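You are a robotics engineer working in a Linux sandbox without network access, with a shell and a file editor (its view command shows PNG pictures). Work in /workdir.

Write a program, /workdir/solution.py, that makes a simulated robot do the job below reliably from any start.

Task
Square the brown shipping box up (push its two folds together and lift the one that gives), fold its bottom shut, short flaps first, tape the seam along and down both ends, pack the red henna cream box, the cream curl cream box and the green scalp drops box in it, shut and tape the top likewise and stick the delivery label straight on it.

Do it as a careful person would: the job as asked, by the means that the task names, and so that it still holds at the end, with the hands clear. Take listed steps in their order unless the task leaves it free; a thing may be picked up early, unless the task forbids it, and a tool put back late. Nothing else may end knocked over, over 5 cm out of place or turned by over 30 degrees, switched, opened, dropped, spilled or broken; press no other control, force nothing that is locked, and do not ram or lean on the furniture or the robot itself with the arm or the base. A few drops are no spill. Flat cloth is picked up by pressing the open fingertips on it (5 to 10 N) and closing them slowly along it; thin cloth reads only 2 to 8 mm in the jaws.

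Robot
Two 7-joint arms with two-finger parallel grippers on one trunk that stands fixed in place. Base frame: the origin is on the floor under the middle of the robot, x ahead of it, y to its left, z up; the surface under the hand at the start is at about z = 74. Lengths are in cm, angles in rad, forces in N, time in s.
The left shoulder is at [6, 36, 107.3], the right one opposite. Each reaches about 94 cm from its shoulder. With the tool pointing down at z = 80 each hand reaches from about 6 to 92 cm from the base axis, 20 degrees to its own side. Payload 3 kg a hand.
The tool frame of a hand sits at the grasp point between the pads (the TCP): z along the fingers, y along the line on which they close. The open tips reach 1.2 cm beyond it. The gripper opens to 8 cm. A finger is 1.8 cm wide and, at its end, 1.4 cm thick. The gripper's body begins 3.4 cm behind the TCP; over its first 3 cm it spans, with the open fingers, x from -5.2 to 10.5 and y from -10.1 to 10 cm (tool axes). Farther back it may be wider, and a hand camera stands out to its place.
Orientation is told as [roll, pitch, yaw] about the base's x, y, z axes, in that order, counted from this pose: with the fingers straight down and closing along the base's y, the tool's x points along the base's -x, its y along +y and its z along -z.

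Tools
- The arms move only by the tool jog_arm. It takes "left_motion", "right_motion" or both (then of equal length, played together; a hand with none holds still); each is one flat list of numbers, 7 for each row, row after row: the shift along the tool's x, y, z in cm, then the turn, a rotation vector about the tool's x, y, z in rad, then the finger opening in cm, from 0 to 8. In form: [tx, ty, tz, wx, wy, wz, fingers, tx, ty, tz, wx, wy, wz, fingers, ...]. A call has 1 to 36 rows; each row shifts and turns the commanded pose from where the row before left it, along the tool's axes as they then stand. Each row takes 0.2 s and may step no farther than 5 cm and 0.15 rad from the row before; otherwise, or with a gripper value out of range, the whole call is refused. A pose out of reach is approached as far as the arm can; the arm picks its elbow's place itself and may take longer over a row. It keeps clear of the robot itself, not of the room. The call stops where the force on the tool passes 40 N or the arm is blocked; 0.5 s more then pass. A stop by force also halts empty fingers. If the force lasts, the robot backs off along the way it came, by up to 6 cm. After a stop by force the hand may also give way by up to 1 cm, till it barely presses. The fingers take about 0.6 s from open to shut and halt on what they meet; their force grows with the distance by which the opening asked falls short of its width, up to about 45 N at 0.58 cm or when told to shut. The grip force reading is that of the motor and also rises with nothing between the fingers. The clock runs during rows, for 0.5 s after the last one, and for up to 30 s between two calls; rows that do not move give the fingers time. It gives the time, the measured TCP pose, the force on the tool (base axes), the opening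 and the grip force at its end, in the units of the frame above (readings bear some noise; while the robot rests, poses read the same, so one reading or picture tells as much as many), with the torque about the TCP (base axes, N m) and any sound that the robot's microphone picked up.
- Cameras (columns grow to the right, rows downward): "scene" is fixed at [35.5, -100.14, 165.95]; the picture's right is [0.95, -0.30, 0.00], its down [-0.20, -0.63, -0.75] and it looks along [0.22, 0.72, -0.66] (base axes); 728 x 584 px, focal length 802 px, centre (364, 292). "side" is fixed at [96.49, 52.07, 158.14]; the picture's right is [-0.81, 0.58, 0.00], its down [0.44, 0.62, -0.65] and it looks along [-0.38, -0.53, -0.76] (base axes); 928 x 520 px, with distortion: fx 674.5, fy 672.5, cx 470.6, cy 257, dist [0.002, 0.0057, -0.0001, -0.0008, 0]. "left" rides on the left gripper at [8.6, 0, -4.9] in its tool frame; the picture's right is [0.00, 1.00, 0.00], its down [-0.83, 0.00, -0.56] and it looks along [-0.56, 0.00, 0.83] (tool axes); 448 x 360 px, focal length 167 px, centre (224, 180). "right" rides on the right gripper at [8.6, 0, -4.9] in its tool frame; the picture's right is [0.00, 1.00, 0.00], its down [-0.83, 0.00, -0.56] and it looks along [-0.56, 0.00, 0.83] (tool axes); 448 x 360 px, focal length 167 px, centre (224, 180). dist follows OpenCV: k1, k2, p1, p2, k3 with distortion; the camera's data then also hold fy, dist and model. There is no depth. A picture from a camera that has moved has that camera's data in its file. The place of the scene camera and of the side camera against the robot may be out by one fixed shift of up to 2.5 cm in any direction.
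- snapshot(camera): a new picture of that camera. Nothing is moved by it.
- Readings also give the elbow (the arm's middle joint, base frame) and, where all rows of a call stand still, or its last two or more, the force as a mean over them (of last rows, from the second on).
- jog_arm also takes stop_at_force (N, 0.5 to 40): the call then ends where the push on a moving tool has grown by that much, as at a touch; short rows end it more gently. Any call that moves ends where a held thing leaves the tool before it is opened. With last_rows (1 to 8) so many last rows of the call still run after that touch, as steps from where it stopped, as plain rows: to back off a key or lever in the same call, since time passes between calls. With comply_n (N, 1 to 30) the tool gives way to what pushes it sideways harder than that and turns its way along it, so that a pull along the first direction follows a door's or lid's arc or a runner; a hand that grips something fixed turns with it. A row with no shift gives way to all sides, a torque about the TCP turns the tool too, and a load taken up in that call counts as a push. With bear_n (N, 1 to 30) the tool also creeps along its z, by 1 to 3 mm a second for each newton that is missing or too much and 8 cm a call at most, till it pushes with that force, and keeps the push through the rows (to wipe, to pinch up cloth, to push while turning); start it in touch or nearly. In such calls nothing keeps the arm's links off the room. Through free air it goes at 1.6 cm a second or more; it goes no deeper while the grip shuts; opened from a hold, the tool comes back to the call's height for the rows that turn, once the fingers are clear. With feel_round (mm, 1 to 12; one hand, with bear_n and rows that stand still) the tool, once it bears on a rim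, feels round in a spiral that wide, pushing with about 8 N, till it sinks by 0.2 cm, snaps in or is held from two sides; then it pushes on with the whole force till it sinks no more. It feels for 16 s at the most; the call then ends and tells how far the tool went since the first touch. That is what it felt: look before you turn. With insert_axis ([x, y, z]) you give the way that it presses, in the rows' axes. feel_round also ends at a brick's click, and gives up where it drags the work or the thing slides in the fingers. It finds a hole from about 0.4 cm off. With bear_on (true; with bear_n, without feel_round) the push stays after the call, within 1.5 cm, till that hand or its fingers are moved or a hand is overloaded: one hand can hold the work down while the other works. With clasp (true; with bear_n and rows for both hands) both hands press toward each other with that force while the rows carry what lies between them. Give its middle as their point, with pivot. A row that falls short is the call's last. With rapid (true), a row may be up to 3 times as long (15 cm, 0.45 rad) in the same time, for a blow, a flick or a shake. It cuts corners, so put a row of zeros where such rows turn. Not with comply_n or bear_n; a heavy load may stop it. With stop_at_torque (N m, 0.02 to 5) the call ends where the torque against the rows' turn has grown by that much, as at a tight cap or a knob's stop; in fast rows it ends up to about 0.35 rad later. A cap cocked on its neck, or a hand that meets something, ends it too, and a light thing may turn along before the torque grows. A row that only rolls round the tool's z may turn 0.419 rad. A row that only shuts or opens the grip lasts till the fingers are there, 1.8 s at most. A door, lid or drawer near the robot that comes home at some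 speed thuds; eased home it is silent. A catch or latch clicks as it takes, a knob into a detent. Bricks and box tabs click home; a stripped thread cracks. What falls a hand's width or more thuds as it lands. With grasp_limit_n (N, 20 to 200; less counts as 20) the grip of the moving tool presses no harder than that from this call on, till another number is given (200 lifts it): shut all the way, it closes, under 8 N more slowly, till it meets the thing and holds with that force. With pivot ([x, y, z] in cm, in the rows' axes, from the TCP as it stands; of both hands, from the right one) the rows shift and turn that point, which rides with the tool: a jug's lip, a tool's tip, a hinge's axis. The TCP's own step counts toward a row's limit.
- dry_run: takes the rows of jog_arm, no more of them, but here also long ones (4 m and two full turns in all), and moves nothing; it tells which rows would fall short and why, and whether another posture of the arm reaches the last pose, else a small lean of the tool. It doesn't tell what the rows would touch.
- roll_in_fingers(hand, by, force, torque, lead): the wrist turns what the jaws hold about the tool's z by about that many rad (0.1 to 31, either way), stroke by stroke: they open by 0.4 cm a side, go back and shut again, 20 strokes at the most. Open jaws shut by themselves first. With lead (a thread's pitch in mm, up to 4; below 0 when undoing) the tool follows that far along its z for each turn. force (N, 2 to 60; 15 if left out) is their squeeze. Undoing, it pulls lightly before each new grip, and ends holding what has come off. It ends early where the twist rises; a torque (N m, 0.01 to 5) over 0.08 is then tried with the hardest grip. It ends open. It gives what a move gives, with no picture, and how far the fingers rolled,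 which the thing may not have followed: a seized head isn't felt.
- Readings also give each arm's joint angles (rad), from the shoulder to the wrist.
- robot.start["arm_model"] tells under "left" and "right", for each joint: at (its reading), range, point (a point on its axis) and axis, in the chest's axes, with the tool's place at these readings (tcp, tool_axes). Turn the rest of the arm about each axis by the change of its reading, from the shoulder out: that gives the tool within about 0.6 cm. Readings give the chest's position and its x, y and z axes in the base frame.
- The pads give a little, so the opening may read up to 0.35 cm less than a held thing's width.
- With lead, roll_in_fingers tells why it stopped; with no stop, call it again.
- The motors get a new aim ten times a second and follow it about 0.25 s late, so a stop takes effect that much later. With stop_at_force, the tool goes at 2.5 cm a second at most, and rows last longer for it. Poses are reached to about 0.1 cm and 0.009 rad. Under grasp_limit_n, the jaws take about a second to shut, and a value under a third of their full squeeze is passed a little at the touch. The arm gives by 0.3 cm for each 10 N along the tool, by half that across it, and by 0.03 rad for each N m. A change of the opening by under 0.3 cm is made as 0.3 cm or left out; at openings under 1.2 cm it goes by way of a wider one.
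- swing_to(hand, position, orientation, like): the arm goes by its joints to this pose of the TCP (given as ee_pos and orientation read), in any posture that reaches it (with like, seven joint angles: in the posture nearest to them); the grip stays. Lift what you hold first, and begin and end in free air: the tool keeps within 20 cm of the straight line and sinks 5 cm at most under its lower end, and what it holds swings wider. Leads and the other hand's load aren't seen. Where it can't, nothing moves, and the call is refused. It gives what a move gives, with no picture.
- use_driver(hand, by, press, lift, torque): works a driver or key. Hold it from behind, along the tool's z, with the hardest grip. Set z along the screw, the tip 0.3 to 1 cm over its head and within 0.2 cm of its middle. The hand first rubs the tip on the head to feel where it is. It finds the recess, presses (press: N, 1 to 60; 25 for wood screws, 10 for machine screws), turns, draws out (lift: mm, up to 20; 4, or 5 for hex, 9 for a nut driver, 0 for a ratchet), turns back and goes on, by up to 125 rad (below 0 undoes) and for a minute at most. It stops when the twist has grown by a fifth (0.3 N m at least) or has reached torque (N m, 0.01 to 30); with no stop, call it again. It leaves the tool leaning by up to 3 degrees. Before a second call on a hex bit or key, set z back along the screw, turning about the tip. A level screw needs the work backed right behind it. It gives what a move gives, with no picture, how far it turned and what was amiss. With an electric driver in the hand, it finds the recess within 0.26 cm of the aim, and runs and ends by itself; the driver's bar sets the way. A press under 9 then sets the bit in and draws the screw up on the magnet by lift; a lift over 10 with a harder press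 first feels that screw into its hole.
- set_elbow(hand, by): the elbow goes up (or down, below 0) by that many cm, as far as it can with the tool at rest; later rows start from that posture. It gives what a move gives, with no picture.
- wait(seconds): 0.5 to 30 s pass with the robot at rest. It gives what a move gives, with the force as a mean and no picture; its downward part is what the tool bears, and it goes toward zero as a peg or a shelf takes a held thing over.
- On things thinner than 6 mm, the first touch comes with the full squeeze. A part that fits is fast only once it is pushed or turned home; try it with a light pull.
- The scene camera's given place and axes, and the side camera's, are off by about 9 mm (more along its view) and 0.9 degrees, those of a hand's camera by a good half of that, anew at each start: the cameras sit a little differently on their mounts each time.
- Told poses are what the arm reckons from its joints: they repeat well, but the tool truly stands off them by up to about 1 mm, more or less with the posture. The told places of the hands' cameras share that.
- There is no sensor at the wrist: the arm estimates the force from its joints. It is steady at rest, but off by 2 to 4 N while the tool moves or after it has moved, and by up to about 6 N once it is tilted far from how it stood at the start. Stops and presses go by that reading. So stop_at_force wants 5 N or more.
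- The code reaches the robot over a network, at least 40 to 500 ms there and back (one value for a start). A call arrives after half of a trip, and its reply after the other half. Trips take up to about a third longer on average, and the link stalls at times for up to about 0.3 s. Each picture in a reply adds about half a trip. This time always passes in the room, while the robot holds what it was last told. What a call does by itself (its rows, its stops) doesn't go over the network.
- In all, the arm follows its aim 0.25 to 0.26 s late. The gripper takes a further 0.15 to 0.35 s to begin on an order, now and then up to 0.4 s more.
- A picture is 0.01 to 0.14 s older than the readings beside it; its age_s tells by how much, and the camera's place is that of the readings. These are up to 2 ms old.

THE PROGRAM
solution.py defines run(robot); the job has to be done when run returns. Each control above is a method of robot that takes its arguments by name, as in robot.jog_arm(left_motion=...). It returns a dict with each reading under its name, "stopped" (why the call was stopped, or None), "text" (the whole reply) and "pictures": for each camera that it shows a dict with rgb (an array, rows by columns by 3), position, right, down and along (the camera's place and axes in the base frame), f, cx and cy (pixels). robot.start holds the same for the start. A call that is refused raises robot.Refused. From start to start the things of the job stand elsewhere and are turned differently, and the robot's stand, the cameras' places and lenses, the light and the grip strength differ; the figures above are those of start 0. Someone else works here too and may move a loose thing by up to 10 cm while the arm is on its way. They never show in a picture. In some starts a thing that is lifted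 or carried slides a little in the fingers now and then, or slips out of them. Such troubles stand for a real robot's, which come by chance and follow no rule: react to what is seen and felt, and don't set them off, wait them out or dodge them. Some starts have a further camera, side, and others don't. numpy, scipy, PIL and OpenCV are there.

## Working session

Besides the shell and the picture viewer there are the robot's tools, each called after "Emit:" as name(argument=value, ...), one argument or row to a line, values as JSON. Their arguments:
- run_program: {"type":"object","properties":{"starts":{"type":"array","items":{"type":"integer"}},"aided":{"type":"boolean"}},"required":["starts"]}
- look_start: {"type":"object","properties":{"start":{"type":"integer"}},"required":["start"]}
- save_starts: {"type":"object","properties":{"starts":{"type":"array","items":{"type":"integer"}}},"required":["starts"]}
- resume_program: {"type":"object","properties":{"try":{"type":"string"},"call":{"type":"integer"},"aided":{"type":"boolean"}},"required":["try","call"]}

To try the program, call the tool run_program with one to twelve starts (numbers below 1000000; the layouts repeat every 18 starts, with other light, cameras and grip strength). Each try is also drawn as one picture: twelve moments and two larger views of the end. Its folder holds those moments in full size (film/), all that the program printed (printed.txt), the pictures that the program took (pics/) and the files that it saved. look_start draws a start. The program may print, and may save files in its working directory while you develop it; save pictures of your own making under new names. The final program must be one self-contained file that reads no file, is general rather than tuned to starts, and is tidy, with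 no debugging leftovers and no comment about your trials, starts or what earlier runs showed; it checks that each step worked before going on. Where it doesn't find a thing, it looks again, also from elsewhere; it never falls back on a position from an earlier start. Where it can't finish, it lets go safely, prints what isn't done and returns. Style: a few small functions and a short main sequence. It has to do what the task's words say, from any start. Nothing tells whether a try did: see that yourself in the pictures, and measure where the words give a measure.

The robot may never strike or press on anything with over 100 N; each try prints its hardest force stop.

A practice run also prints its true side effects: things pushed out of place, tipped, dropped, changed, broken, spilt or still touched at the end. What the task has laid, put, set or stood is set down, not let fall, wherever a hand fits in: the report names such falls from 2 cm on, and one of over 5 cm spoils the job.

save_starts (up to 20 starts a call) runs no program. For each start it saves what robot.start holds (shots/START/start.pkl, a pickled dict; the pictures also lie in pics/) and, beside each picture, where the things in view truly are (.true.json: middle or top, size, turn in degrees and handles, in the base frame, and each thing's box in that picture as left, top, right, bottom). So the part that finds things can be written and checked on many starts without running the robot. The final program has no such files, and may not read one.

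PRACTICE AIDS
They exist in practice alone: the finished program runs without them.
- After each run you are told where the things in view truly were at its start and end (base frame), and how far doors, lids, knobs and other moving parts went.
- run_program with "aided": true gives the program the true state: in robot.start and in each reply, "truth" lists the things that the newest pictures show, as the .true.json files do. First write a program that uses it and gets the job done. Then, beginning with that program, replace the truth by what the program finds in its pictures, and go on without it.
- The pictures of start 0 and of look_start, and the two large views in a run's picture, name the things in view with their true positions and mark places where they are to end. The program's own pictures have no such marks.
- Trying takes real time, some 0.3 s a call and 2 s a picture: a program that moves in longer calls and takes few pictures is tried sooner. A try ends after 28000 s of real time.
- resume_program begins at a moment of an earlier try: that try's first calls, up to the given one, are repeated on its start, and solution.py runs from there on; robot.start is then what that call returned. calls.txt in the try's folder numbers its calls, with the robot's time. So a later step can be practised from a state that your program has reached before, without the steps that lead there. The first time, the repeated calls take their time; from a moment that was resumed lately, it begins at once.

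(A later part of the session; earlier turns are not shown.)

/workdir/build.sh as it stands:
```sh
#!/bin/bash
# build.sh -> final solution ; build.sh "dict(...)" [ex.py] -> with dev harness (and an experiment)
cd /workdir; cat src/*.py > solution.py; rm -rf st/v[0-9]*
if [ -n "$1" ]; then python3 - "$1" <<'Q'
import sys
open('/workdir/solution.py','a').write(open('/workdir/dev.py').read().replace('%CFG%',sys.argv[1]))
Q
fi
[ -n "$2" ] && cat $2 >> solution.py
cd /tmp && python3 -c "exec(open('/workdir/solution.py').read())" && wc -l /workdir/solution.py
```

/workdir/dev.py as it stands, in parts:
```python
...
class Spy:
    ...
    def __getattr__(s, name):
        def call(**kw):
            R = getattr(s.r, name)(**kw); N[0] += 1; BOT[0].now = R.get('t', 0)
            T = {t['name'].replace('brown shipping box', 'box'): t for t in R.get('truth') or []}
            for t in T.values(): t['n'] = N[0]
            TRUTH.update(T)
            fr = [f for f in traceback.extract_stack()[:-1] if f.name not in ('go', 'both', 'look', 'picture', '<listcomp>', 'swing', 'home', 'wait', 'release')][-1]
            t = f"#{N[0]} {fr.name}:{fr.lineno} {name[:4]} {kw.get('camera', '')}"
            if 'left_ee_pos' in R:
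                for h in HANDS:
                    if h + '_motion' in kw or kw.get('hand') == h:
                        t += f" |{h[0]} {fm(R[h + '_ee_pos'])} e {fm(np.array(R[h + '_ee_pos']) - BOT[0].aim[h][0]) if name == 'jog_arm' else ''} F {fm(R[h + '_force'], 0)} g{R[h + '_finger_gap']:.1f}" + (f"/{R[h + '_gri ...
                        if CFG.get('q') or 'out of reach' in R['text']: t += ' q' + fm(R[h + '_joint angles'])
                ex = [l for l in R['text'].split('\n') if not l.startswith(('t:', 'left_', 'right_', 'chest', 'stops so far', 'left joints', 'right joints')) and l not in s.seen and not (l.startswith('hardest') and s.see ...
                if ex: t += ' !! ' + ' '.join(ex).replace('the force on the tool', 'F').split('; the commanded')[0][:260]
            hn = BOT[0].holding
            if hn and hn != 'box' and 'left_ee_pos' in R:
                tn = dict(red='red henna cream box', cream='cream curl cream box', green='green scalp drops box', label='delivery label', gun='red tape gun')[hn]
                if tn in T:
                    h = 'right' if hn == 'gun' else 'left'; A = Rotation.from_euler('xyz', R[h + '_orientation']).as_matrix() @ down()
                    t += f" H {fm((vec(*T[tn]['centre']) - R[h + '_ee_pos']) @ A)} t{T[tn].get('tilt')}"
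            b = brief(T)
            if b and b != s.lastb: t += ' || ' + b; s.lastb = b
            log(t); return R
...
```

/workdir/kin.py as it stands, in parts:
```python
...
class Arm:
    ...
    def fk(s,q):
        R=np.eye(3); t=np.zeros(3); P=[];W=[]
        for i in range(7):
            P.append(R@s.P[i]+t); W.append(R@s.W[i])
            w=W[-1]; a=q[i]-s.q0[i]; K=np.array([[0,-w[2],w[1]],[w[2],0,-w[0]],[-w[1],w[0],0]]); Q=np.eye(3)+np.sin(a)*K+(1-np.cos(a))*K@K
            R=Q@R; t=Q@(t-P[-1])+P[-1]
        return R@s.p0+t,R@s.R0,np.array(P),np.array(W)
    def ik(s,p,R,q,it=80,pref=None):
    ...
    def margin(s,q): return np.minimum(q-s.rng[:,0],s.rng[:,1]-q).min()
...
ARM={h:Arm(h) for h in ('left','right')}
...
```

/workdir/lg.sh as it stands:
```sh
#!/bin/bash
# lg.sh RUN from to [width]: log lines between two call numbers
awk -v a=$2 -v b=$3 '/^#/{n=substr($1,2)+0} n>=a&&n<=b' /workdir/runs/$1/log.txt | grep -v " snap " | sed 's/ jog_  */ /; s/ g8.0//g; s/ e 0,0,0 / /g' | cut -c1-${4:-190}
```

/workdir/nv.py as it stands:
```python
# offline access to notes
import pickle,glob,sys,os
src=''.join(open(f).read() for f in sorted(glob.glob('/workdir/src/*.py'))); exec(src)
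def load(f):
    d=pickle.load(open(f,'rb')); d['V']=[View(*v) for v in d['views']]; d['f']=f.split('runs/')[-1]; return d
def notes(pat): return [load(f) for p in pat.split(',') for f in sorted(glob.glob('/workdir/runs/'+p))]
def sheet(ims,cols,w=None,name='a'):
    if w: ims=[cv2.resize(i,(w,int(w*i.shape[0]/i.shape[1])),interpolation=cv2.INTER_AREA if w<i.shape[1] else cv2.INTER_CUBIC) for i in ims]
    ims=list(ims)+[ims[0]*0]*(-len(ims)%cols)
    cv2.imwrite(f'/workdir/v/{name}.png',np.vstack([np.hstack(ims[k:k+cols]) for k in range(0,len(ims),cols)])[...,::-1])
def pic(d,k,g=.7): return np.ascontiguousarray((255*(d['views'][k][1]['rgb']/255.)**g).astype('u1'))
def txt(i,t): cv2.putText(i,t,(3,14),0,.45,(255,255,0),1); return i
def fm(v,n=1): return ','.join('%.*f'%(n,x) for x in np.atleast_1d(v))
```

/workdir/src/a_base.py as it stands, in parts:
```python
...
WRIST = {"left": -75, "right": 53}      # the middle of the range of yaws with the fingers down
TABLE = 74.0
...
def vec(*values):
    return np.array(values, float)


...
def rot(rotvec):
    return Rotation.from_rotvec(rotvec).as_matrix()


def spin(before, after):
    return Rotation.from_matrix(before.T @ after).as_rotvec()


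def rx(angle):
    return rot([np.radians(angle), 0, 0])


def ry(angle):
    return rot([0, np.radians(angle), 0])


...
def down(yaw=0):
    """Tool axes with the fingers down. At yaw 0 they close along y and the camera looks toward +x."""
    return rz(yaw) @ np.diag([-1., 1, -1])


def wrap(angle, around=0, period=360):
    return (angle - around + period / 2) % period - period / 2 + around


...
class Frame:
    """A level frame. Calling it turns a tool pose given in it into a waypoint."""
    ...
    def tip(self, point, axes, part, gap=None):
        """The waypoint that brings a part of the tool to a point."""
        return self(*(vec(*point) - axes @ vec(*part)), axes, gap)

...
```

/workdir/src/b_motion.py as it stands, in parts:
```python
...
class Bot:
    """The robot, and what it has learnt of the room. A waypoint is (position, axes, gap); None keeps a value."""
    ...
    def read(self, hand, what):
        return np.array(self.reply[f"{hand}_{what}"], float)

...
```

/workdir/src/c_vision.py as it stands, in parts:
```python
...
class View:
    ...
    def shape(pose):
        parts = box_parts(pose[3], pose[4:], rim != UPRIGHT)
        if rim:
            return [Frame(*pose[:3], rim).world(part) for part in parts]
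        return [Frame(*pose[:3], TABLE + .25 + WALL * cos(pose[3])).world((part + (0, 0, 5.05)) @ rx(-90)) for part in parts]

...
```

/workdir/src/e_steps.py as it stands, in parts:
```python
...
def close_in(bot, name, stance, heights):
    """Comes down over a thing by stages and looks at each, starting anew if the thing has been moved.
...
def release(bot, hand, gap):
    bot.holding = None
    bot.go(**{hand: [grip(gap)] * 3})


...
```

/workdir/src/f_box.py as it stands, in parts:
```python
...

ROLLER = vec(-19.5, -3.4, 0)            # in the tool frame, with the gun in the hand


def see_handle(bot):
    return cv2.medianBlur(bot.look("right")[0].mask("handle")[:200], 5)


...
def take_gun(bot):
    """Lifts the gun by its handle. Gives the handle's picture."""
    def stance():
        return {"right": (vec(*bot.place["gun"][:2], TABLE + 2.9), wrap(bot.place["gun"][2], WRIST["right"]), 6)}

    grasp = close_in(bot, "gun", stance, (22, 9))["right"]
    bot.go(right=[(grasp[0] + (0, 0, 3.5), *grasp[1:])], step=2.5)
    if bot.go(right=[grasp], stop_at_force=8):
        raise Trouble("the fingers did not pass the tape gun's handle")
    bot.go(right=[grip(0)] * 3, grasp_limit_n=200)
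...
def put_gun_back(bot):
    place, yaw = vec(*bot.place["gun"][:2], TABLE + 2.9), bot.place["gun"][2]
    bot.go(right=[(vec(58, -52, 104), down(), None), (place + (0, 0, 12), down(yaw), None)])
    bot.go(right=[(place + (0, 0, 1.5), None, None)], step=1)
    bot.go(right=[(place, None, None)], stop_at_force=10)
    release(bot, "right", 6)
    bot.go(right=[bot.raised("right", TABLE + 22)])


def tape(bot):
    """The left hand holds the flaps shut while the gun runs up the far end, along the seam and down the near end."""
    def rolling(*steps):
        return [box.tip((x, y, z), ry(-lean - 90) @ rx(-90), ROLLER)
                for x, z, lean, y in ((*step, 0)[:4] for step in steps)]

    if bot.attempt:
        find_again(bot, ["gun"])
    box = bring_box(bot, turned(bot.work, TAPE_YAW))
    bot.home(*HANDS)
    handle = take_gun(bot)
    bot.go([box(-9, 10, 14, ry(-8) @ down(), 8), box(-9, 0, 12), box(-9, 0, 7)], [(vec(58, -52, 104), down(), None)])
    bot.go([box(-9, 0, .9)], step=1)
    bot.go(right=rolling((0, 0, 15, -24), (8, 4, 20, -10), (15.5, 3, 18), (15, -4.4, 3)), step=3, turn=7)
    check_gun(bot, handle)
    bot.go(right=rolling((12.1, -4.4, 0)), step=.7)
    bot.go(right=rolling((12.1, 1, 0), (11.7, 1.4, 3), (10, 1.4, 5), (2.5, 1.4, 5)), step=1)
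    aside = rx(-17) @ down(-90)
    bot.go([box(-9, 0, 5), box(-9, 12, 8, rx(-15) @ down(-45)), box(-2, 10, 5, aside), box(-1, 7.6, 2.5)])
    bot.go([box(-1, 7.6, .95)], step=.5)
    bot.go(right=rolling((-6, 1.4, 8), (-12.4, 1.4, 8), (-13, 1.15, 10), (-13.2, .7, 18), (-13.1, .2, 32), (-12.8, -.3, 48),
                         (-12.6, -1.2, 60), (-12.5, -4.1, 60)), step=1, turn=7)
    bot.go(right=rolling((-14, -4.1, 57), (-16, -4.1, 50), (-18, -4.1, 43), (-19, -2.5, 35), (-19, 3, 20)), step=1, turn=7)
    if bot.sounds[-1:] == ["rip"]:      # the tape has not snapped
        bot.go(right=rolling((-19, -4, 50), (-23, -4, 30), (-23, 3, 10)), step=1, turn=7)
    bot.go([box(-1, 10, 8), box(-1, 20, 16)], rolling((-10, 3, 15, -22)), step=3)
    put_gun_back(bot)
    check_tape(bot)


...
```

View /workdir/v/a.png

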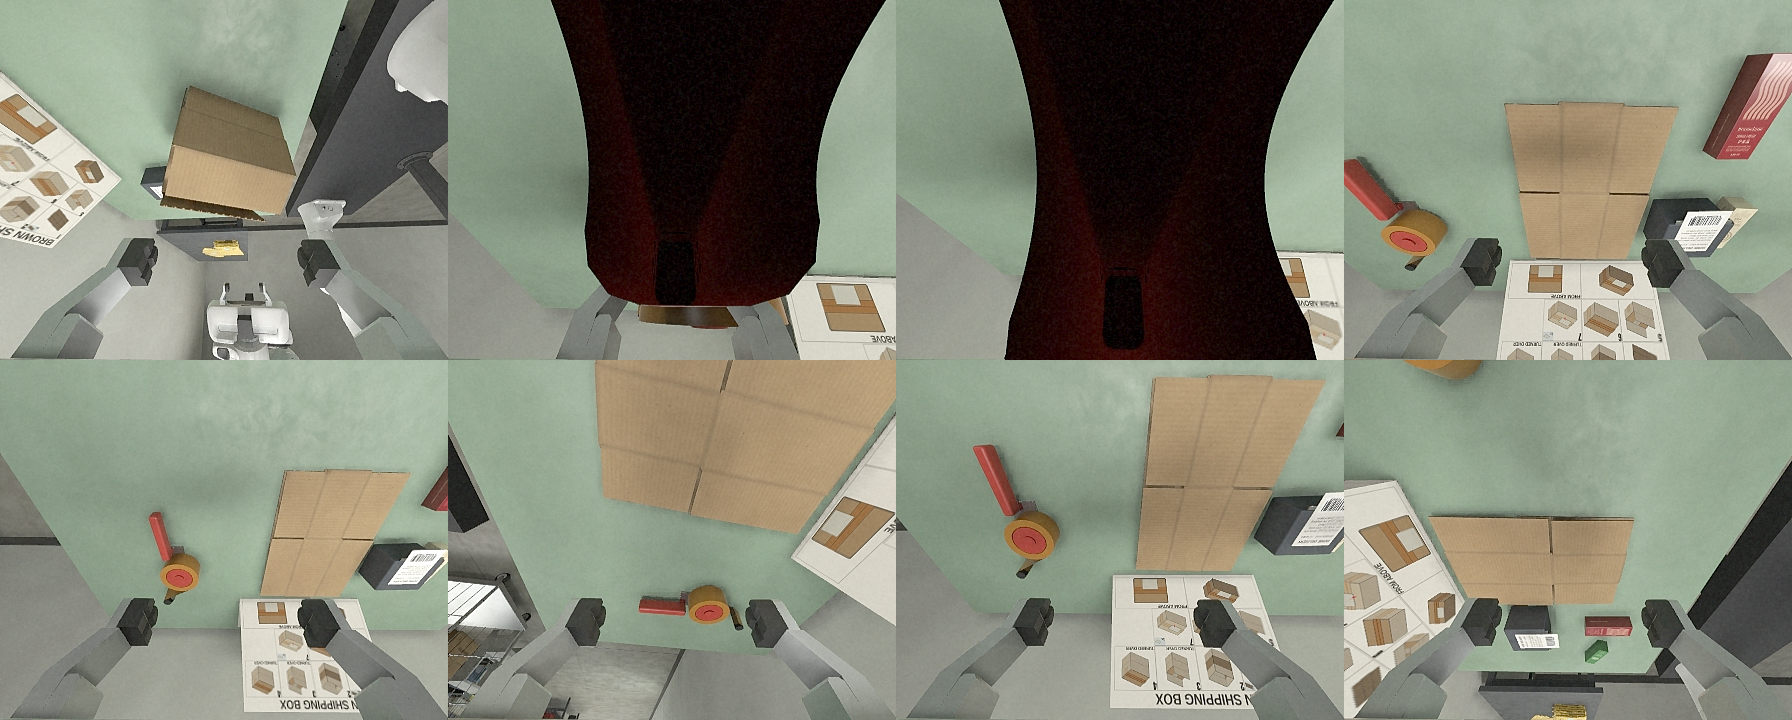

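```bash
cd /workdir; grep -n "take_gun\|close_in" runs/063_start13/log.txt | head -12 | cut -c1-150; ls runs/063_start13/pics | sed -n 1,200p | grep png | tr '\n' ' '; python3 - <<'E'
import pickle
s=pickle.load(open('runs/063_start13/state5.pkl','rb'))
for k,v in s[2].items():
    if 'gun' in k or 'tape' in k: print(k,v)
E
```

```text
26:#17 close_in:678 jog_  |l 55.9,8.0,98.0 e -0.1,0,0 F -1,0,1 g8.0
27:#18 close_in:681 jog_  |l 50.6,1.6,92.7 e 0,-0.1,0 F 0,1,0 g6.9
28:#19 close_in:682 snap left
30:#20 close_in:681 jog_  |l 50.6,1.6,84.3 e 0,0,0.1 F -0,0,1 g6.9
31:#21 close_in:682 snap left
45:#33 close_in:678 jog_  |r 47.9,-48.0,108.0 e -0.1,0,0 F 0,3,1 g8.0
46:#34 close_in:681 jog_  |r 70.6,-22.1,101.0 e 0,-0.1,-0.1 F 0,2,1 g8.0
47:#35 close_in:682 snap right
49:#36 close_in:681 jog_  |r 70.7,-22.1,91.1 e 0,0,0 F 1,2,2 g8.0
50:#37 close_in:682 snap right
60:#45 close_in:678 jog_  |r 52.4,-26.0,101.1 e 0,0,0 F 0,2,0 g8.0
61:#46 close_in:681 jog_  |r 54.0,-26.0,101.2 e 0.1,0,0 F -1,3,0 g8.0
000_left.png 000_right.png 000_scene.png 000_side.png 002_left.png 003_right.png 005_left.png 006_right.png 009_left.png 010_right.png 012_left.png 013_right.png 016_left.png 017_right.png 023_left.png 025_left.png 037_left.png 042_right.png 045_right.png 053_right.png 057_right.png 060_right.png 068_right.png 071_left.png 072_right.png 075_left.png 076_right.png 093_left.png 094_right.png 108_left.png 109_right.png 112_left.png 113_right.png 123_left.png 124_right.png 133_left.png 134_right.png 137_left.png 138_right.png 147_left.png 148_right.png 153_right.png 155_right.png 160_right.png 162_right.png 163_scene.png 176_left.png 177_right.png 179_left.png 180_right.png 182_left.png 183_right.png 186_left.png 187_right.png 189_left.png 190_right.png 193_left.png 194_right.png 200_right.png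 202_right.png 206_right.png 208_right.png 209_scene.png 222_left.png 223_right.png 225_left.png 226_right.png 228_left.png 229_right.png 231_left.png 232_right.png 234_left.png 235_right.png 239_left.png 240_right.png 245_right.png 247_right.png 252_right.png 254_right.png 255_scene.png 268_left.png 269_right.png 271_left.png 272_right.png 274_left.png 275_right.png 277_left.png 278_right.png 280_left.png 281_right.png 284_left.png 285_right.png 291_right.png 293_right.png 297_right.png 299_right.png 300_scene.png red tape gun {'name': 'red tape gun', 'centre': [71.7, -62.1, 76.9], 'size': [30.7, 12.5, 5.8], 'yaw': 3.0, 'tilt': 0, 'foot_top_z': [74.0, 79.8], 'handles': [[62.5, -64.3, 76.9]], 'n': 58}
```

```bash
cd /workdir; python3 - <<'E'
import cv2,numpy as np
exec(open('nv.py').read())
ims=[]
for f,c in [('153_right',(130,100,310,330)),('155_right',(100,60,340,360)),('160_right',(0,0,448,360)),('162_right',(0,0,448,360)),('006_right',(170,200,310,290)),('013_right',(0,0,448,360)),('190_right',(0,0,448,360)),('187_right',(0,0,448,360))]:
    i=cv2.imread(f'runs/063_start13/pics/{f}.png')[...,::-1][c[1]:c[3],c[0]:c[2]]
    s=min(448/i.shape[1],440/i.shape[0]); i=cv2.resize(i,None,fx=s,fy=s,interpolation=cv2.INTER_CUBIC); o=np.zeros((440,448,3),'u1'); o[:i.shape[0],:i.shape[1]]=i[:440,:448]
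    ims.append(txt(np.ascontiguousarray((255*(o/255.)**.6).astype('u1')),f))
sheet(ims,4)
E
```

```text
(no output)
```

View /workdir/v/a.png

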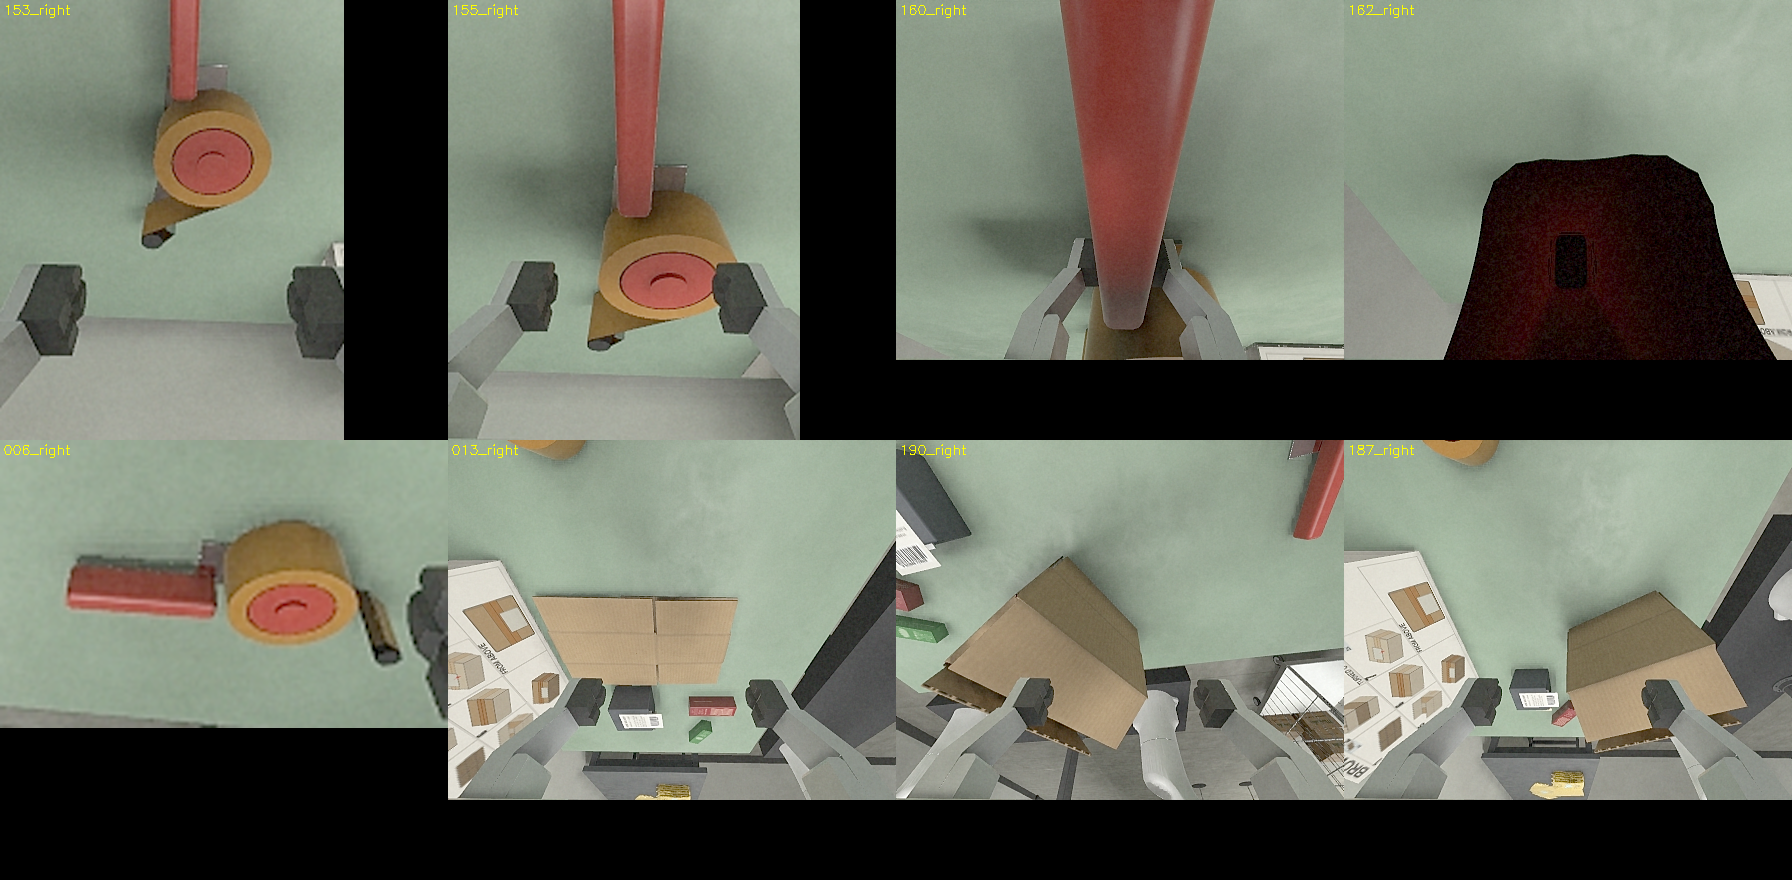

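```bash
cd /workdir; cat kin.py; grep -h "work" runs/063*/log.txt runs/059*/log.txt; grep -n "tape:" runs/063_start1/log.txt | head -14 | cut -c1-230
```

```text
from xlib import *
from util import load
M=load(0)['arm_model']
class Arm:
    def __init__(s,h):
        m=M[h]; s.h=h; s.q0=np.array(m['at']); s.rng=np.array(m['range']); s.P=np.array(m['point'])+A(0,0,107.3); s.W=np.array(m['axis']); s.W/=np.linalg.norm(s.W,axis=1)[:,None]
        s.p0=np.array(m['tcp'])+A(0,0,107.3); s.R0=Rot.from_matrix(np.array(m['tool_axes']).T).as_matrix()
    def fk(s,q):
        R=np.eye(3); t=np.zeros(3); P=[];W=[]
        for i in range(7):
            P.append(R@s.P[i]+t); W.append(R@s.W[i])
            w=W[-1]; a=q[i]-s.q0[i]; K=np.array([[0,-w[2],w[1]],[w[2],0,-w[0]],[-w[1],w[0],0]]); Q=np.eye(3)+np.sin(a)*K+(1-np.cos(a))*K@K
            R=Q@R; t=Q@(t-P[-1])+P[-1]
        return R@s.p0+t,R@s.R0,np.array(P),np.array(W)
    def ik(s,p,R,q,it=80,pref=None):
        q=np.array(q,float)
        for k in range(it):
            x,X,P,W=s.fk(q); e=np.r_[(p-x)/50,Rot.from_matrix(R@X.T).as_rotvec()]
            J=np.vstack([np.cross(W,x-P).T/50,W.T]); Jp=J.T@np.linalg.inv(J@J.T+1e-3*np.eye(6))
            dq=Jp@e
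            if pref is not None and k<it-10: dq+=(np.eye(7)-Jp@J)@(0.2*(pref-q))
            elif np.linalg.norm(e)<1e-4: break
            q=np.clip(q+dq*min(1,0.4/max(np.abs(dq).max(),1e-9)),s.rng[:,0],s.rng[:,1])
        x,X,P,W=s.fk(q); return q,np.linalg.norm(p-x)+50*Rot.from_matrix(R@X.T).magnitude()
    def margin(s,q): return np.minimum(q-s.rng[:,0],s.rng[:,1]-q).min()
    def solutions(s,p,R,n=30,seed=0):
        g=np.random.default_rng(seed); out=[]
        for i in range(n):
            q=np.array([0,0.3,0,2,0,0.9,-0.8])+g.uniform(-1,1,7)*A(1,.6,1,.6,2.5,1,2.5); q=np.clip(q,s.rng[:,0],s.rng[:,1])
            q,e=s.ik(p,R,q,60,pref=A(0,0.3,0,1.8,0,1.2,-0.8))
            if e<0.1 and not any(np.abs(q-o).max()<0.5 for o in out): out.append(q)
        return sorted(out,key=lambda q:-s.margin(q))
ARM={h:Arm(h) for h in ('left','right')}
def frame(z,x):
    z=np.array(z,float); z/=np.linalg.norm(z); x=np.array(x,float); x=x-z*(x@z); x/=np.linalg.norm(x); return np.column_stack([x,np.cross(z,x),z])
def show(h,p,R,n=20):
    a=ARM[h]; S=a.solutions(np.array(p,float),R,n)
    print(h,fm(p),'z',fm(R[:,2]),'x',fm(R[:,0]))
    for q in S[:3]:
        P=a.fk(q)[2]; print('    q',fm(q,2),'m %.2f'%a.margin(q),'elbow',fm(P[3],0),'wrist',fm(P[5],0))
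    work 54.0,-14.0,-19.0
    work 54.0,-14.0,-19.0
    work 47.0,-20.0,4.0
    work 50.0,-19.0,-19.0
    work 54.0,-14.0,-19.0
    work 52.0,-14.0,-8.0
    work 54.0,-14.0,-8.0
    work 54.0,-14.0,-19.0
    work 47.0,-20.0,4.0
    work 51.0,-19.0,-19.0
    work 54.0,-14.0,-19.0
    work 54.0,-14.0,-19.0
160:#127 tape:1022 swin  |l 48.1,25.0,108.0 e  F 0,0,-2 g8.0
161:#128 tape:1022 swin  |r 48.0,-48.0,107.9 e  F 0,0,0 g8.0
176:#140 tape:1024 jog_  |l 45.4,-19.1,99.9 e 0,-0.1,0.2 F 1,1,-2 g8.0 |r 58.0,-52.0,104.0 e 0,0,0 F 2,-1,-4 g2.2 H -5.4,1.7,-0.1 t0 || W=88 bb=49 fb=50 lb=98 rb=99 B 57.1,-22.3,87.6 y30 t90
177:#141 tape:1025 jog_  |l 45.4,-19.2,94.4 e 0.1,-0.2,0.8 F 0,1,10 g7.9 H -5.4,1.7,-0.1 t0 || W=88 bb=89 fb=87 lb=98 rb=99 B 57.1,-22.2,87.6 y30 t90
178:#142 tape:1026 jog_  |r 68.3,-5.7,107.9 e 0.2,0,0 F -3,-4,-7 g2.2 H -5.5,1.7,-0.1 t90 || W=88 fb=88 lb=98 rb=99 B 57.1,-22.2,87.6 y30 t90
181:#144 tape:1028 jog_  |r 66.8,-6.7,107.7 e 0.3,0,0 F 2,0,-6 g2.2 !! heard: rip H -5.5,1.8,-0.1 t90 || W=88 fb=88 lb=98 rb=99 B 57.0,-22.3,87.7 y30 t90
182:#145 tape:1029 jog_  |r 56.9,-12.3,114.0 e 0.2,0,0.2 F -1,-3,0 g2.2 !! heard: rip, rip, rip H -5.5,1.7,-0.1 t90 || W=88 bt=2 B 57.0,-22.2,87.6 y30 t90
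183:#146 tape:1031 jog_  |l 48.4,-8.5,95.3 e 0,0,0.2 F 1,0,-2 g8.0 H -5.5,1.7,-0.1 t90
184:#147 tape:1032 jog_  |l 48.5,-8.6,94.3 e 0.1,-0.1,0.7 F 0,2,12 g8.0 H -5.5,1.7,-0.1 t90 || W=88 B 57.1,-22.3,87.6 y30 t90
185:#148 tape:1033 jog_  |r 30.5,-27.7,106.4 e -0.1,0,0 F -5,-5,-7 g2.3 !! heard: rip, rip, rip, rip, rip H -5.7,1.4,-0.1 t90 || W=88 B 57.2,-22.3,87.6 y30 t90
186:#149 tape:1033 jog_  |r 29.1,-28.4,101.3 e -0.1,0,0 F -6,-4,-8 g2.3 !! heard: rip H -5.7,1.3,0 t90 || W=88 B 57.3,-22.3,87.6 y30 t90
187:#150 tape:1035 jog_  |r 33.8,-25.8,115.2 e 0.1,0.1,0.1 F -3,-2,-8 g2.2 !! heard: snap H -5.7,1.6,-0.1 t90 || W=88 B 57.2,-22.3,87.6 y30 t90
188:#151 tape:1038 jog_  |l 42.2,2.3,108.8 e 0.1,0,0.1 F 1,1,-1 g8.0 |r 54.1,-39.4,115.4 e 0,0,0 F -3,-3,-7 g2.2 H -5.7,1.6,-0.1 t90 || W=88 B 57.2,-22.1,87.6 y30 t90
199:#161 check_tape:1058 jog_  |l 33.2,-23.8,106.8 e 0,0,0.1 F 0,1,-2 g8.0 |r 48.0,-48.0,108.1 e 0,0,0.1 F 1,0,1 g8.0
```

```bash
cd /workdir; cat > t.py <<'E'
import kin
exec(open('nv.py').read())
a=kin.ARM['right']; print(a.rng.T.round(2))
def track(work,rim,p,dx,steps):
    box=Frame(*work,30,rim); RO=ry(p)@vec(-19.5+dx,-3.4,0); q=np.array([.2,0,0,2.2,0,.9,.1]); out=[]
    prev=(vec(58,-52,104),down())
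    for s in steps:
        x,z,lean,y=(*s,0)[:4]
        P,R,_=box.tip((x,y,z),ry(-lean-90)@rx(-90)@ry(-p),RO)
        for t in np.linspace(0,1,6)[1:]:
            q,e=a.ik(prev[0]+t*(P-prev[0]),prev[1]@rot(t*spin(prev[1],R)),q,25,pref=np.array([0,.3,0,1.8,0,1.2,-.8]))
        prev=(P,R); out.append((s,e,q.copy(),a.fk(q)[2][5]))
    return out
for work,rim in (((54,-14),84.25),((47,-20),92.65)):
  for p in (0,17):
    print(work,rim,p)
    for s,e,q,w in track(work,rim,p,1.3,[(0,0,15,-24),(8,4,20,-10),(15.5,3,18),(12.1,-4.4,0),(12.1,-4.4,-15),(12.1,-4.4,-30),(12.1,-4.4,-45),(12.1,1,-30),(10,1.4,5),(-12.4,1.4,8),(-12.5,-4.1,60),(-12.5,-4.1,75),(-18,-4.1,43)])[3:]:
        print('  ',s,'e%.1f'%e,fm(q),'m%.2f'%a.margin(q),'w',fm(w,0),'d%.0f'%norm(w-(6,-36,107.3)))
E
python3 t.py
```

```text
[[-2.86 -1.73 -2.86  0.1  -2.86 -0.58 -3.65]
 [ 2.86  1.73  2.86  3.04  2.86  3.12  2.08]]
(54, -14) 84.25 0
   (12.1, -4.4, 0) e0.0 -0.1,1.0,0.4,1.3,1.1,1.7,1.0 m0.75 w 72,-28,103 d66
   (12.1, -4.4, -15) e0.0 -0.1,1.2,0.5,0.9,1.0,1.7,1.4 m0.52 w 75,-26,101 d70
   (12.1, -4.4, -30) e3.3 -0.1,1.5,0.8,0.6,0.6,1.7,1.8 m0.25 w 76,-25,97 d72
   (12.1, -4.4, -45) e9.0 0.1,1.7,0.9,0.2,0.5,1.8,2.1 m0.00 w 75,-25,93 d71
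   (12.1, 1, -30) e1.9 -0.1,1.4,0.8,0.6,0.7,1.7,1.8 m0.25 w 77,-24,102 d72
   (10, 1.4, 5) e0.0 -0.2,0.8,0.4,1.5,1.1,1.8,0.9 m0.97 w 68,-30,109 d63
   (-12.4, 1.4, 8) e0.0 -0.1,0.2,0.0,2.3,1.1,1.9,0.4 m0.76 w 50,-40,112 d45
   (-12.5, -4.1, 60) e0.0 -0.2,0.3,-0.1,2.6,0.8,1.8,-0.9 m0.46 w 40,-46,101 d36
   (-12.5, -4.1, 75) e0.0 -0.3,0.4,-0.0,2.6,0.7,1.7,-1.2 m0.45 w 38,-47,97 d36
   (-18, -4.1, 43) e0.0 -0.2,0.2,-0.1,2.6,0.8,1.9,-0.5 m0.41 w 38,-47,104 d34
(54, -14) 84.25 17
   (12.1, -4.4, 0) e0.0 -0.0,0.8,0.3,1.3,0.9,1.6,1.0 m0.90 w 70,-26,109 d65
   (12.1, -4.4, -15) e0.0 0.0,1.1,0.4,0.9,0.8,1.7,1.4 m0.58 w 76,-24,106 d71
   (12.1, -4.4, -30) e6.7 0.1,1.5,0.7,0.3,0.5,1.9,1.8 m0.19 w 76,-24,101 d72
   (12.1, -4.4, -45) e14.2 -0.1,1.4,0.8,0.7,0.4,1.8,2.0 m0.08 w 76,-23,98 d71
   (12.1, 1, -30) e6.4 0.1,1.5,0.7,0.3,0.5,1.9,1.9 m0.18 w 77,-24,106 d72
   (10, 1.4, 5) e0.0 -0.1,0.6,0.3,1.6,1.0,1.6,0.9 m1.12 w 67,-28,115 d62
   (-12.4, 1.4, 8) e0.0 -0.0,0.0,-0.0,2.4,1.0,1.7,0.5 m0.69 w 47,-38,117 d43
   (-12.5, -4.1, 60) e0.0 -0.2,0.1,-0.2,2.8,0.9,1.6,-0.8 m0.28 w 34,-46,104 d30
   (-12.5, -4.1, 75) e0.0 -0.3,0.3,-0.1,2.7,0.9,1.6,-1.2 m0.29 w 33,-48,98 d31
   (-18, -4.1, 43) e0.0 -0.2,-0.1,-0.2,2.8,0.8,1.6,-0.4 m0.23 w 33,-46,108 d29
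(47, -20) 92.65 0
   (12.1, -4.4, 0) e0.0 -0.2,0.6,0.3,1.7,1.2,1.8,0.9 m1.15 w 65,-34,112 d59
   (12.1, -4.4, -15) e0.0 -0.2,0.7,0.3,1.5,1.1,1.8,1.2 m0.87 w 69,-31,110 d63
   (12.1, -4.4, -30) e0.0 -0.1,0.9,0.4,1.3,1.1,1.8,1.5 m0.55 w 72,-30,107 d66
   (12.1, -4.4, -45) e0.0 -0.1,1.1,0.4,1.0,1.0,1.8,1.8 m0.23 w 74,-28,103 d69
   (12.1, 1, -30) e0.0 -0.2,0.8,0.4,1.3,1.1,1.8,1.6 m0.48 w 72,-30,112 d66
   (10, 1.4, 5) e0.0 -0.2,0.4,0.2,1.8,1.2,1.9,0.8 m1.20 w 62,-35,118 d57
   (-12.4, 1.4, 8) e0.0 -0.1,-0.1,-0.1,2.4,1.0,2.1,0.5 m0.60 w 43,-46,120 d40
   (-12.5, -4.1, 60) e0.0 -0.3,-0.1,-0.3,2.7,0.5,2.0,-0.8 m0.30 w 32,-52,109 d31
   (-12.5, -4.1, 75) e0.0 -0.3,0.0,-0.3,2.8,0.5,1.9,-1.2 m0.28 w 31,-53,105 d30
   (-18, -4.1, 43) e0.0 -0.3,-0.2,-0.3,2.7,0.5,2.1,-0.4 m0.29 w 31,-53,113 d31
(47, -20) 92.65 17
   (12.1, -4.4, 0) e0.0 -0.1,0.5,0.2,1.7,1.0,1.7,0.9 m1.18 w 64,-31,118 d59
   (12.1, -4.4, -15) e0.0 -0.0,0.7,0.2,1.4,1.0,1.8,1.2 m0.84 w 69,-29,116 d64
   (12.1, -4.4, -30) e0.0 -0.0,0.9,0.3,1.1,0.9,1.8,1.6 m0.49 w 74,-27,112 d68
   (12.1, -4.4, -45) e0.5 -0.0,1.4,0.6,0.5,0.7,2.0,2.1 m0.01 w 77,-27,106 d72
   (12.1, 1, -30) e0.0 -0.0,0.9,0.3,1.1,0.9,1.9,1.7 m0.42 w 74,-28,117 d69
   (10, 1.4, 5) e0.0 -0.1,0.3,0.1,1.8,1.1,1.8,0.8 m1.21 w 60,-34,124 d56
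   (-12.4, 1.4, 8) e0.0 -0.1,-0.3,-0.1,2.5,0.9,1.9,0.6 m0.57 w 40,-44,125 d39
   (-12.5, -4.1, 60) e0.0 -0.3,-0.3,-0.4,2.9,0.6,1.8,-0.7 m0.15 w 26,-53,112 d26
   (-12.5, -4.1, 75) e0.0 -0.4,-0.1,-0.4,2.9,0.6,1.8,-1.1 m0.15 w 24,-55,107 d26
   (-18, -4.1, 43) e0.0 -0.4,-0.5,-0.3,2.9,0.5,1.9,-0.3 m0.17 w 25,-53,116 d27
```

```bash
cd /workdir; python3 - <<'E'
import re
s=open('src/f_box.py').read()
s=s.replace('''ROLLER = vec(-19.5, -3.4, 0)            # in the tool frame, with the gun in the hand
''','''# The hand holds the gun close to the roll and leans back, which lays more of the pads along the handle.
GUN_GRASP, GUN_LEAN = (1.2, 0, 2.9), ry(-17)
ROLLER = vec(GUN_GRASP[0] - 19.5, -3.4, 0) @ GUN_LEAN       # in the tool frame


def holding_gun(bot, height, gap=None):
    """The hand's pose at a height over the gun's place on the table."""
    return Frame(*bot.place["gun"], TABLE + height)(*GUN_GRASP, down() @ GUN_LEAN, gap)
''')
s=s.replace('''    def stance():
        return {"right": (vec(*bot.place["gun"][:2], TABLE + 2.9), wrap(bot.place["gun"][2], WRIST["right"]), 6)}

    grasp = close_in(bot, "gun", stance, (22, 9))["right"]
    bot.go(right=[(grasp[0] + (0, 0, 3.5), *grasp[1:])], step=2.5)
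    if bot.go(right=[grasp], stop_at_force=8):
''','''    close_in(bot, "gun", lambda: {"right": (holding_gun(bot, 0)[0], wrap(bot.place["gun"][2], WRIST["right"]), 6)}, (22, 9))
    bot.go(right=[holding_gun(bot, 3.5, 4.5)], step=2.5)
    if bot.go(right=[holding_gun(bot, 0)], stop_at_force=8):
''')
s=s.replace('''    place, yaw = vec(*bot.place["gun"][:2], TABLE + 2.9), bot.place["gun"][2]
    bot.go(right=[(vec(58, -52, 104), down(), None), (place + (0, 0, 12), down(yaw), None)])
    bot.go(right=[(place + (0, 0, 1.5), None, None)], step=1)
    bot.go(right=[(place, None, None)], stop_at_force=10)
    release(bot, "right", 6)
''','''    bot.go(right=[(vec(58, -52, 104), down() @ GUN_LEAN, None), holding_gun(bot, 12)])
    bot.go(right=[holding_gun(bot, 1.5)], step=1)
    bot.go(right=[holding_gun(bot, 0)], stop_at_force=10)
    release(bot, "right", 4.5)
''')
s=s.replace("ry(-lean - 90) @ rx(-90), ROLLER)","ry(-lean - 90) @ rx(-90) @ GUN_LEAN, ROLLER)")
s=s.replace("[(vec(58, -52, 104), down(), None)])\n    bot.go([box(-9, 0, .9)]","[(vec(58, -52, 104), down() @ GUN_LEAN, None)])\n    bot.go([box(-9, 0, .9)]")
s=s.replace("(11.7, 1.4, 3), (10, 1.4, 5), (2.5, 1.4, 5)","(11.7, 1.3, 3), (10, 1.2, 8), (2.5, 1.2, 8)").replace("((-6, 1.4, 8), (-12.4, 1.4, 8), (-13, 1.15, 10)","((-6, 1.2, 10), (-12.4, 1.2, 10), (-13, 1, 12)")
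open('src/f_box.py','w').write(s)
E
cat > ex.py <<'E'
def check_gun(bot, handle):
    see_handle(bot)
_go = Bot.go
def go(bot, left=(), right=(), **k):
    if bot.holding == 'gun' and len(right) > 2 and not left:
        for w in right: _go(bot, (), [w], **k)
        return False
    return _go(bot, left, right, **k)
Bot.go = go
E
sed -i "s/H {fm((vec(\*T\[tn\]\['centre'\]) - R\[h + '_ee_pos'\]) @ A)}/H {fm((vec(*T[tn]['centre']) - R[h + '_ee_pos']) @ A @ (GUN_LEAN.T if hn == 'gun' else np.eye(3)), 2 if hn == 'gun' else 1)}/" dev.py
./build.sh "dict(last=5, once=1, src='063')" ex.py
```

```text
1339 /workdir/solution.py
```

Emit:
resume_program(
  try="063_start13",
  call=110,
  aided=true,
)

```text
start 13: the program ran to its end; ended at 304 s after 64 calls; force stops 0; side effects: none; picture: runs/066_start13/film.png
truly, at the start (base frame, cm): brown shipping box middle [59.2, -21.8, 74.2], turned -1.0 degrees; red henna cream box middle [48.0, 1.5, 75.8], turned 91.0 degrees; brown shipping box inside top [59.1, -26.3, 82.8], turned -1.0 degrees; cream curl cream box middle [72.3, 10.1, 75.9], turned -93.0 degrees; green scalp drops box middle [49.9, 19.4, 75.8], turned -23.0 degrees; delivery label middle [68.7, -0.5, 81.5], turned -88.0 degrees; brown shipping box left wall middle [55.7, -21.8, 74.9], turned to 2.0 degrees (shut 90.0, open 0.0); brown shipping box left bottom flap middle [55.6, -30.8, 74.9], turned to 0.0 degrees (shut 90.0, open 0.0); brown shipping box front bottom flap middle [59.1, -31.2, 74.2], turned to 0.0 degrees (shut 90.0, open 0.0); brown shipping box left top flap middle [55.8, -12.8, 74.9], turned to 0.0 degrees (shut 90.0, open 0.0); brown shipping box front top flap middle [59.3, -12.5, 74.2], turned to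 0.0 degrees (shut 90.0, open 0.0); brown shipping box back wall middle [76.2, -22.0, 75.2], turned to 178.0 degrees (shut 90.0, open 0.0); brown shipping box back bottom flap middle [76.1, -31.4, 75.2], turned to 0.0 degrees (shut 90.0, open 0.0); brown shipping box back top flap middle [76.3, -12.7, 75.2], turned to 0.0 degrees (shut 90.0, open 0.0); label feeder middle [71.3, -0.4, 77.7], turned -88.0 degrees; brown shipping box right bottom flap middle [79.6, -31.1, 74.5], turned to -0.0 degrees (shut 90.0, open 0.0)
truly, at the end (base frame, cm): brown shipping box middle [49.9, -28.3, 87.6], turned 30.0 degrees; red henna cream box middle [60.9, 18.9, 75.8], turned -30.0 degrees; brown shipping box inside top [45.5, -20.8, 92.1], turned 30.0 degrees; cream curl cream box middle [72.3, 10.1, 75.9], turned -93.0 degrees; green scalp drops box middle [49.9, 19.4, 75.8], turned -23.0 degrees; delivery label middle [68.7, -0.5, 81.5], turned -88.0 degrees; brown shipping box left bottom flap middle [39.1, -24.7, 92.3], turned to 90.0 degrees (shut 90.0, open 0.0); brown shipping box left wall middle [35.2, -26.7, 87.6], turned to 87.7 degrees (shut 90.0, open 0.0); brown shipping box back bottom flap middle [43.9, -16.7, 92.7], turned to 90.3 degrees (shut 90.0, open 0.0); brown shipping box front bottom flap middle [47.7, -24.6, 92.7], turned to 90.1 degrees (shut 90.0, open 0.0); brown shipping box back wall middle [41.8, -13.0, 87.6], turned to 92.3 degrees (shut 90.0, open 0.0); brown shipping box left top flap middle [35.2, -26.7, 78.7], turned to 0.0 degrees (shut 90.0, open 0.0); brown shipping box right bottom flap middle [52.6, -16.6, 92.3], turned to 90.0 degrees (shut 90.0, open 0.0); brown shipping box front top flap middle [49.8, -28.2, 78.3], turned to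 1.2 degrees (shut 90.0, open 0.0); brown shipping box back top flap middle [41.8, -13.0, 78.3], turned to 0.9 degrees (shut 90.0, open 0.0); brown shipping box right wall middle [56.4, -14.6, 87.6], turned to 87.7 degrees (shut 90.0, open 0.0)
truly, parts that move: brown shipping box left wall turns from 90 (shut) to 0 (open) degrees: 2 at the start, 2 to 87.7 on the way, 87.7 at the end; brown shipping box left bottom flap turns from 90 (shut) to 0 (open) degrees: 0 at the start, 0 to 99.4 on the way, 90 at the end; brown shipping box front bottom flap turns from 90 (shut) to 0 (open) degrees: 0 at the start, 0 to 90.2 on the way, 90.1 at the end; brown shipping box left top flap turns from 90 (shut) to 0 (open) degrees: 0 at the start, 0 to 0 on the way, 0 at the end; brown shipping box front top flap turns from 90 (shut) to 0 (open) degrees: 0 at the start, 0 to 1.2 on the way, 1.2 at the end; brown shipping box back wall turns from 90 (shut) to 0 (open) degrees: 178 at the start, 92.3 to 178 on the way, 92.3 at the end; brown shipping box back bottom flap turns from 90 (shut) to 0 (open) degrees: 0 at the start, 0 to 90.4 on the way, 90.3 at the end; brown shipping box back top flap turns from 90 (shut) to 0 (open) degrees: 0 at the start, 0 to 1.5 on the way, 0.9 at the end
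step 5 call 173 Trouble('a pose is out of reach')
FAILED 5 taping the bottom call 174
```

```bash
cd /workdir; ./lg.sh 066_start13 126 180 260 | sed 's/ || .*//; s/go:[0-9]* //'
```

```text
#126 close_in:681 |r 67.6,-64.0,98.9 F 0,4,2 g6.0
    fit gun 66.4,-64.1,3.3 q0.87 err -0.07,-0.07,0.28 t0.0
#128 close_in:681 |r 67.6,-64.0,85.9 F 1,3,2 g6.0
    fit gun 66.3,-64.2,3.4 q0.61 err -0.18,-0.11,0.39 t0.0
#130 take_gun:996 |r 67.5,-64.0,80.5 e 0,0.1,0.1 F -2,3,-1 g4.5
#131 take_gun:997 |r 67.5,-64.0,76.9 F 0,3,-1 g4.5
#132 take_gun:999 |r 67.5,-64.1,76.9 F -0,3,1 g2.2/22
#134 take_gun:1003 |r 67.4,-64.1,88.0 F 0,2,-4 g2.2/22 H -4.40,1.71,0.12 t2
#136 tape:1027 |l 37.9,-25.1,99.6 e -0.1,0,-0.1 F -1,-1,2 |r 58.0,-52.0,103.9 e 0,0,-0.1 F -2,1,-4 g2.2/22 H -4.29,1.71,0.11 t2
#137 tape:1028 |l 38.0,-25.2,94.2 e 0,-0.2,0.7 F 0,-0,14 g7.9 H -4.31,1.68,0.12 t2
#138 tape:1029 |r 56.4,-42.1,111.2 e -0.1,0,0 F 0,-1,-2 g2.2/22 H -4.39,1.73,0.08 t91
#139 tape:1029 |r 55.0,-26.8,114.9 e -0.1,0.1,-0.1 F 2,-2,0 g2.2/22 H -4.34,1.76,0.14 t91
#140 tape:1029 |r 57.0,-14.1,114.0 e -0.2,0.1,-0.1 F 1,-0,1 g2.2/22 H -4.33,1.80,0.10 t91
#141 tape:1029 |r 60.8,-11.9,106.6 e -0.2,0.1,-0.1 F 2,0,1 g2.2/22 H -4.34,1.77,0.13 t91
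#143 tape:1031 |r 59.2,-12.9,106.5 e -0.1,0.1,0 F 6,2,-1 g2.3/22 !! heard: rip H -4.36,1.97,0.05 t91
#144 tape:1032 |r 59.1,-12.9,111.9 e -0.2,0.1,-0.1 F 2,1,1 g2.3/22 H -4.31,1.94,0.10 t91
#145 tape:1032 |r 58.0,-13.5,112.3 e -0.1,0.1,-0.1 F 5,3,-1 g2.3/22 !! heard: snap, rip H -4.31,1.95,0.15 t91
#146 tape:1032 |r 55.2,-15.2,112.4 e -0.1,0.1,0 F 6,2,1 g2.4/22 H -4.25,2.33,0.11 t90
#147 tape:1032 |r 48.6,-18.9,112.7 e -0.1,0,0.3 F 2,0,10 g2.7/22 !! heard: rip H -4.09,2.75,0.08 t89
#148 tape:1034 |l 41.1,-14.5,95.1 e -0.1,0,-0.1 F -2,-0,2 H -4.11,2.64,0.11 t90
#149 tape:1035 |l 41.2,-14.6,94.3 e 0,-0.1,0.7 F -4,2,16 H -4.11,2.65,0.14 t89
#150 tape:1036 |r 40.7,-23.5,112.6 e -0.1,0,0.1 F 3,2,7 g2.6/22 !! heard: rip, rip H -4.08,2.67,0.09 t90
#151 tape:1036 |r 35.2,-26.7,112.6 e 0,-0.1,0.2 F 4,0,14 g2.6/22 !! heard: rip H -4.12,2.68,0.16 t90
#152 tape:1036 |r 34.1,-27.4,112.5 e 0,-0.1,0.2 F 4,0,12 g2.6/22 !! heard: rip H -4.16,2.61,0.15 t90
#153 tape:1036 |r 32.2,-28.4,111.9 e 0,-0.1,0.1 F 2,0,7 g2.6/22 H -4.17,2.62,0.13 t89
#154 tape:1036 |r 28.4,-30.6,110.1 e -0.1,-0.1,-0.1 F 2,-1,5 g2.5/23 H -4.22,2.51,0.11 t89
#155 tape:1036 |r 24.8,-32.7,107.0 e -0.1,-0.1,-0.1 F 2,-1,6 g2.5/22 H -4.25,2.46,0.17 t89
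#156 tape:1036 |r 22.5,-34.1,103.5 e -0.1,-0.2,0 F 0,1,5 g2.5/22 H -4.26,2.45,0.14 t88
#157 tape:1036 |r 22.6,-34.0,100.6 e -0.1,-0.2,-0.1 F -1,-2,6 g2.9/22 H -3.88,3.19,0.04 t85
#158 tape:1038 |r 21.9,-34.4,101.3 e 0,-0.2,-0.1 F 1,0,6 g3.0/22 H -3.81,3.19,-0.05 t84
#159 tape:1038 |r 21.7,-34.6,102.7 e 0,-0.2,-0.2 F 5,0,-1 g3.1/22 !! the right upper arm leant on something, up to 9 N heard: rip H -3.74,3.41,-0.05 t83
#160 tape:1038 |r 21.6,-34.6,104.0 e 0,-0.1,-0.2 F 5,2,1 g3.3/21 !! the right upper arm leant on something, up to 18 N H -3.65,3.64,0.04 t82
#162 tape:1038 |r 26.5,-31.6,113.8 e -0.2,-0.1,-0.2 F 1,1,-1 g2.2/22 H -5.35,1.71,-0.20 t89
#163 tape:1041 |l 35.0,-3.8,108.6 e -0.1,-0.1,0 F -2,-2,0 |r 46.8,-45.4,114.1 e 0,0,-0.1 F 1,1,-2 g2.2/22 H -5.32,1.71,-0.19 t89
#164 put_gun_back:1009 |r 67.6,-64.1,88.9 e 0.1,0,0 F -1,2,-3 g2.2/22 H -5.34,1.72,0.78 t9
#165 put_gun_back:1010 |r 67.6,-64.1,78.5 e 0.1,0,0.1 F -1,3,-1 g2.2/22 H -5.44,1.74,0.50 t5
#166 put_gun_back:1011 |r 67.6,-64.1,76.9 e 0.2,0,0 F -1,4,-2 g2.2/22 H -5.50,1.75,0.08 t0
#167 put_gun_back:1012 |r 67.6,-64.1,76.9 e 0.2,0,0 F -1,4,0 g4.5
#168 put_gun_back:1013 |r 67.5,-64.1,96.0 F 1,2,0 g4.5
#169 watch:651 |l 35.0,-3.8,108.6 e -0.1,-0.1,0 F -1,0,-1 |r 67.5,-64.1,107.2 F 2,2,-2 g4.5
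#170 watch:652 |l 42.8,0.9,111.2 F -2,0,0 |r 42.8,-42.1,111.1 e -0.1,0,-0.1 F 0,2,0
    box 92.65 45.8,-20.6,29.3,2.2,90.1,88.2,85.9,85.1 q0.86 err -0.1,0,-0.7,0.1
#173 check_tape:1061 |l 26.2,-27.6,106.9 e 0.6,2.0,0.3 F 0,0,0 q0.5,0.6,1.0,1.5,-0.5,1.3,1.5 |r 48.1,-48.0,108.0 e 0.1,0,0 F 0,1,2 q-0.4,-0.3,0.1,2.4,0,1.1,-0.3 !! left hand out of reach, approached as far as the arm can: row 14 (row 14: the arm would meet the
XX <- go:1338 <- check_tape:1061 <- tape:1043 Trouble('a pose is out of reach')
```

```bash
cd /workdir; ls runs/066_start13/pics | grep png | tr '\n' ' '; python3 - <<'E'
import cv2,numpy as np,glob
exec(open('nv.py').read())
fs=sorted(glob.glob('runs/066_start13/pics/*.png'))[-7:]
ims=[txt(np.ascontiguousarray((255*(cv2.resize(cv2.imread(f),(448,360))[...,::-1]/255.)**.7).astype('u1')),f[-14:]) for f in fs]
sheet(ims,4)
E
```

```text
136_right.png 139_left.png 140_right.png 148_left.png 149_right.png 155_right.png 157_right.png 161_right.png 163_right.png 171_right.png 204_left.png 205_right.png 207_scene.png 
```

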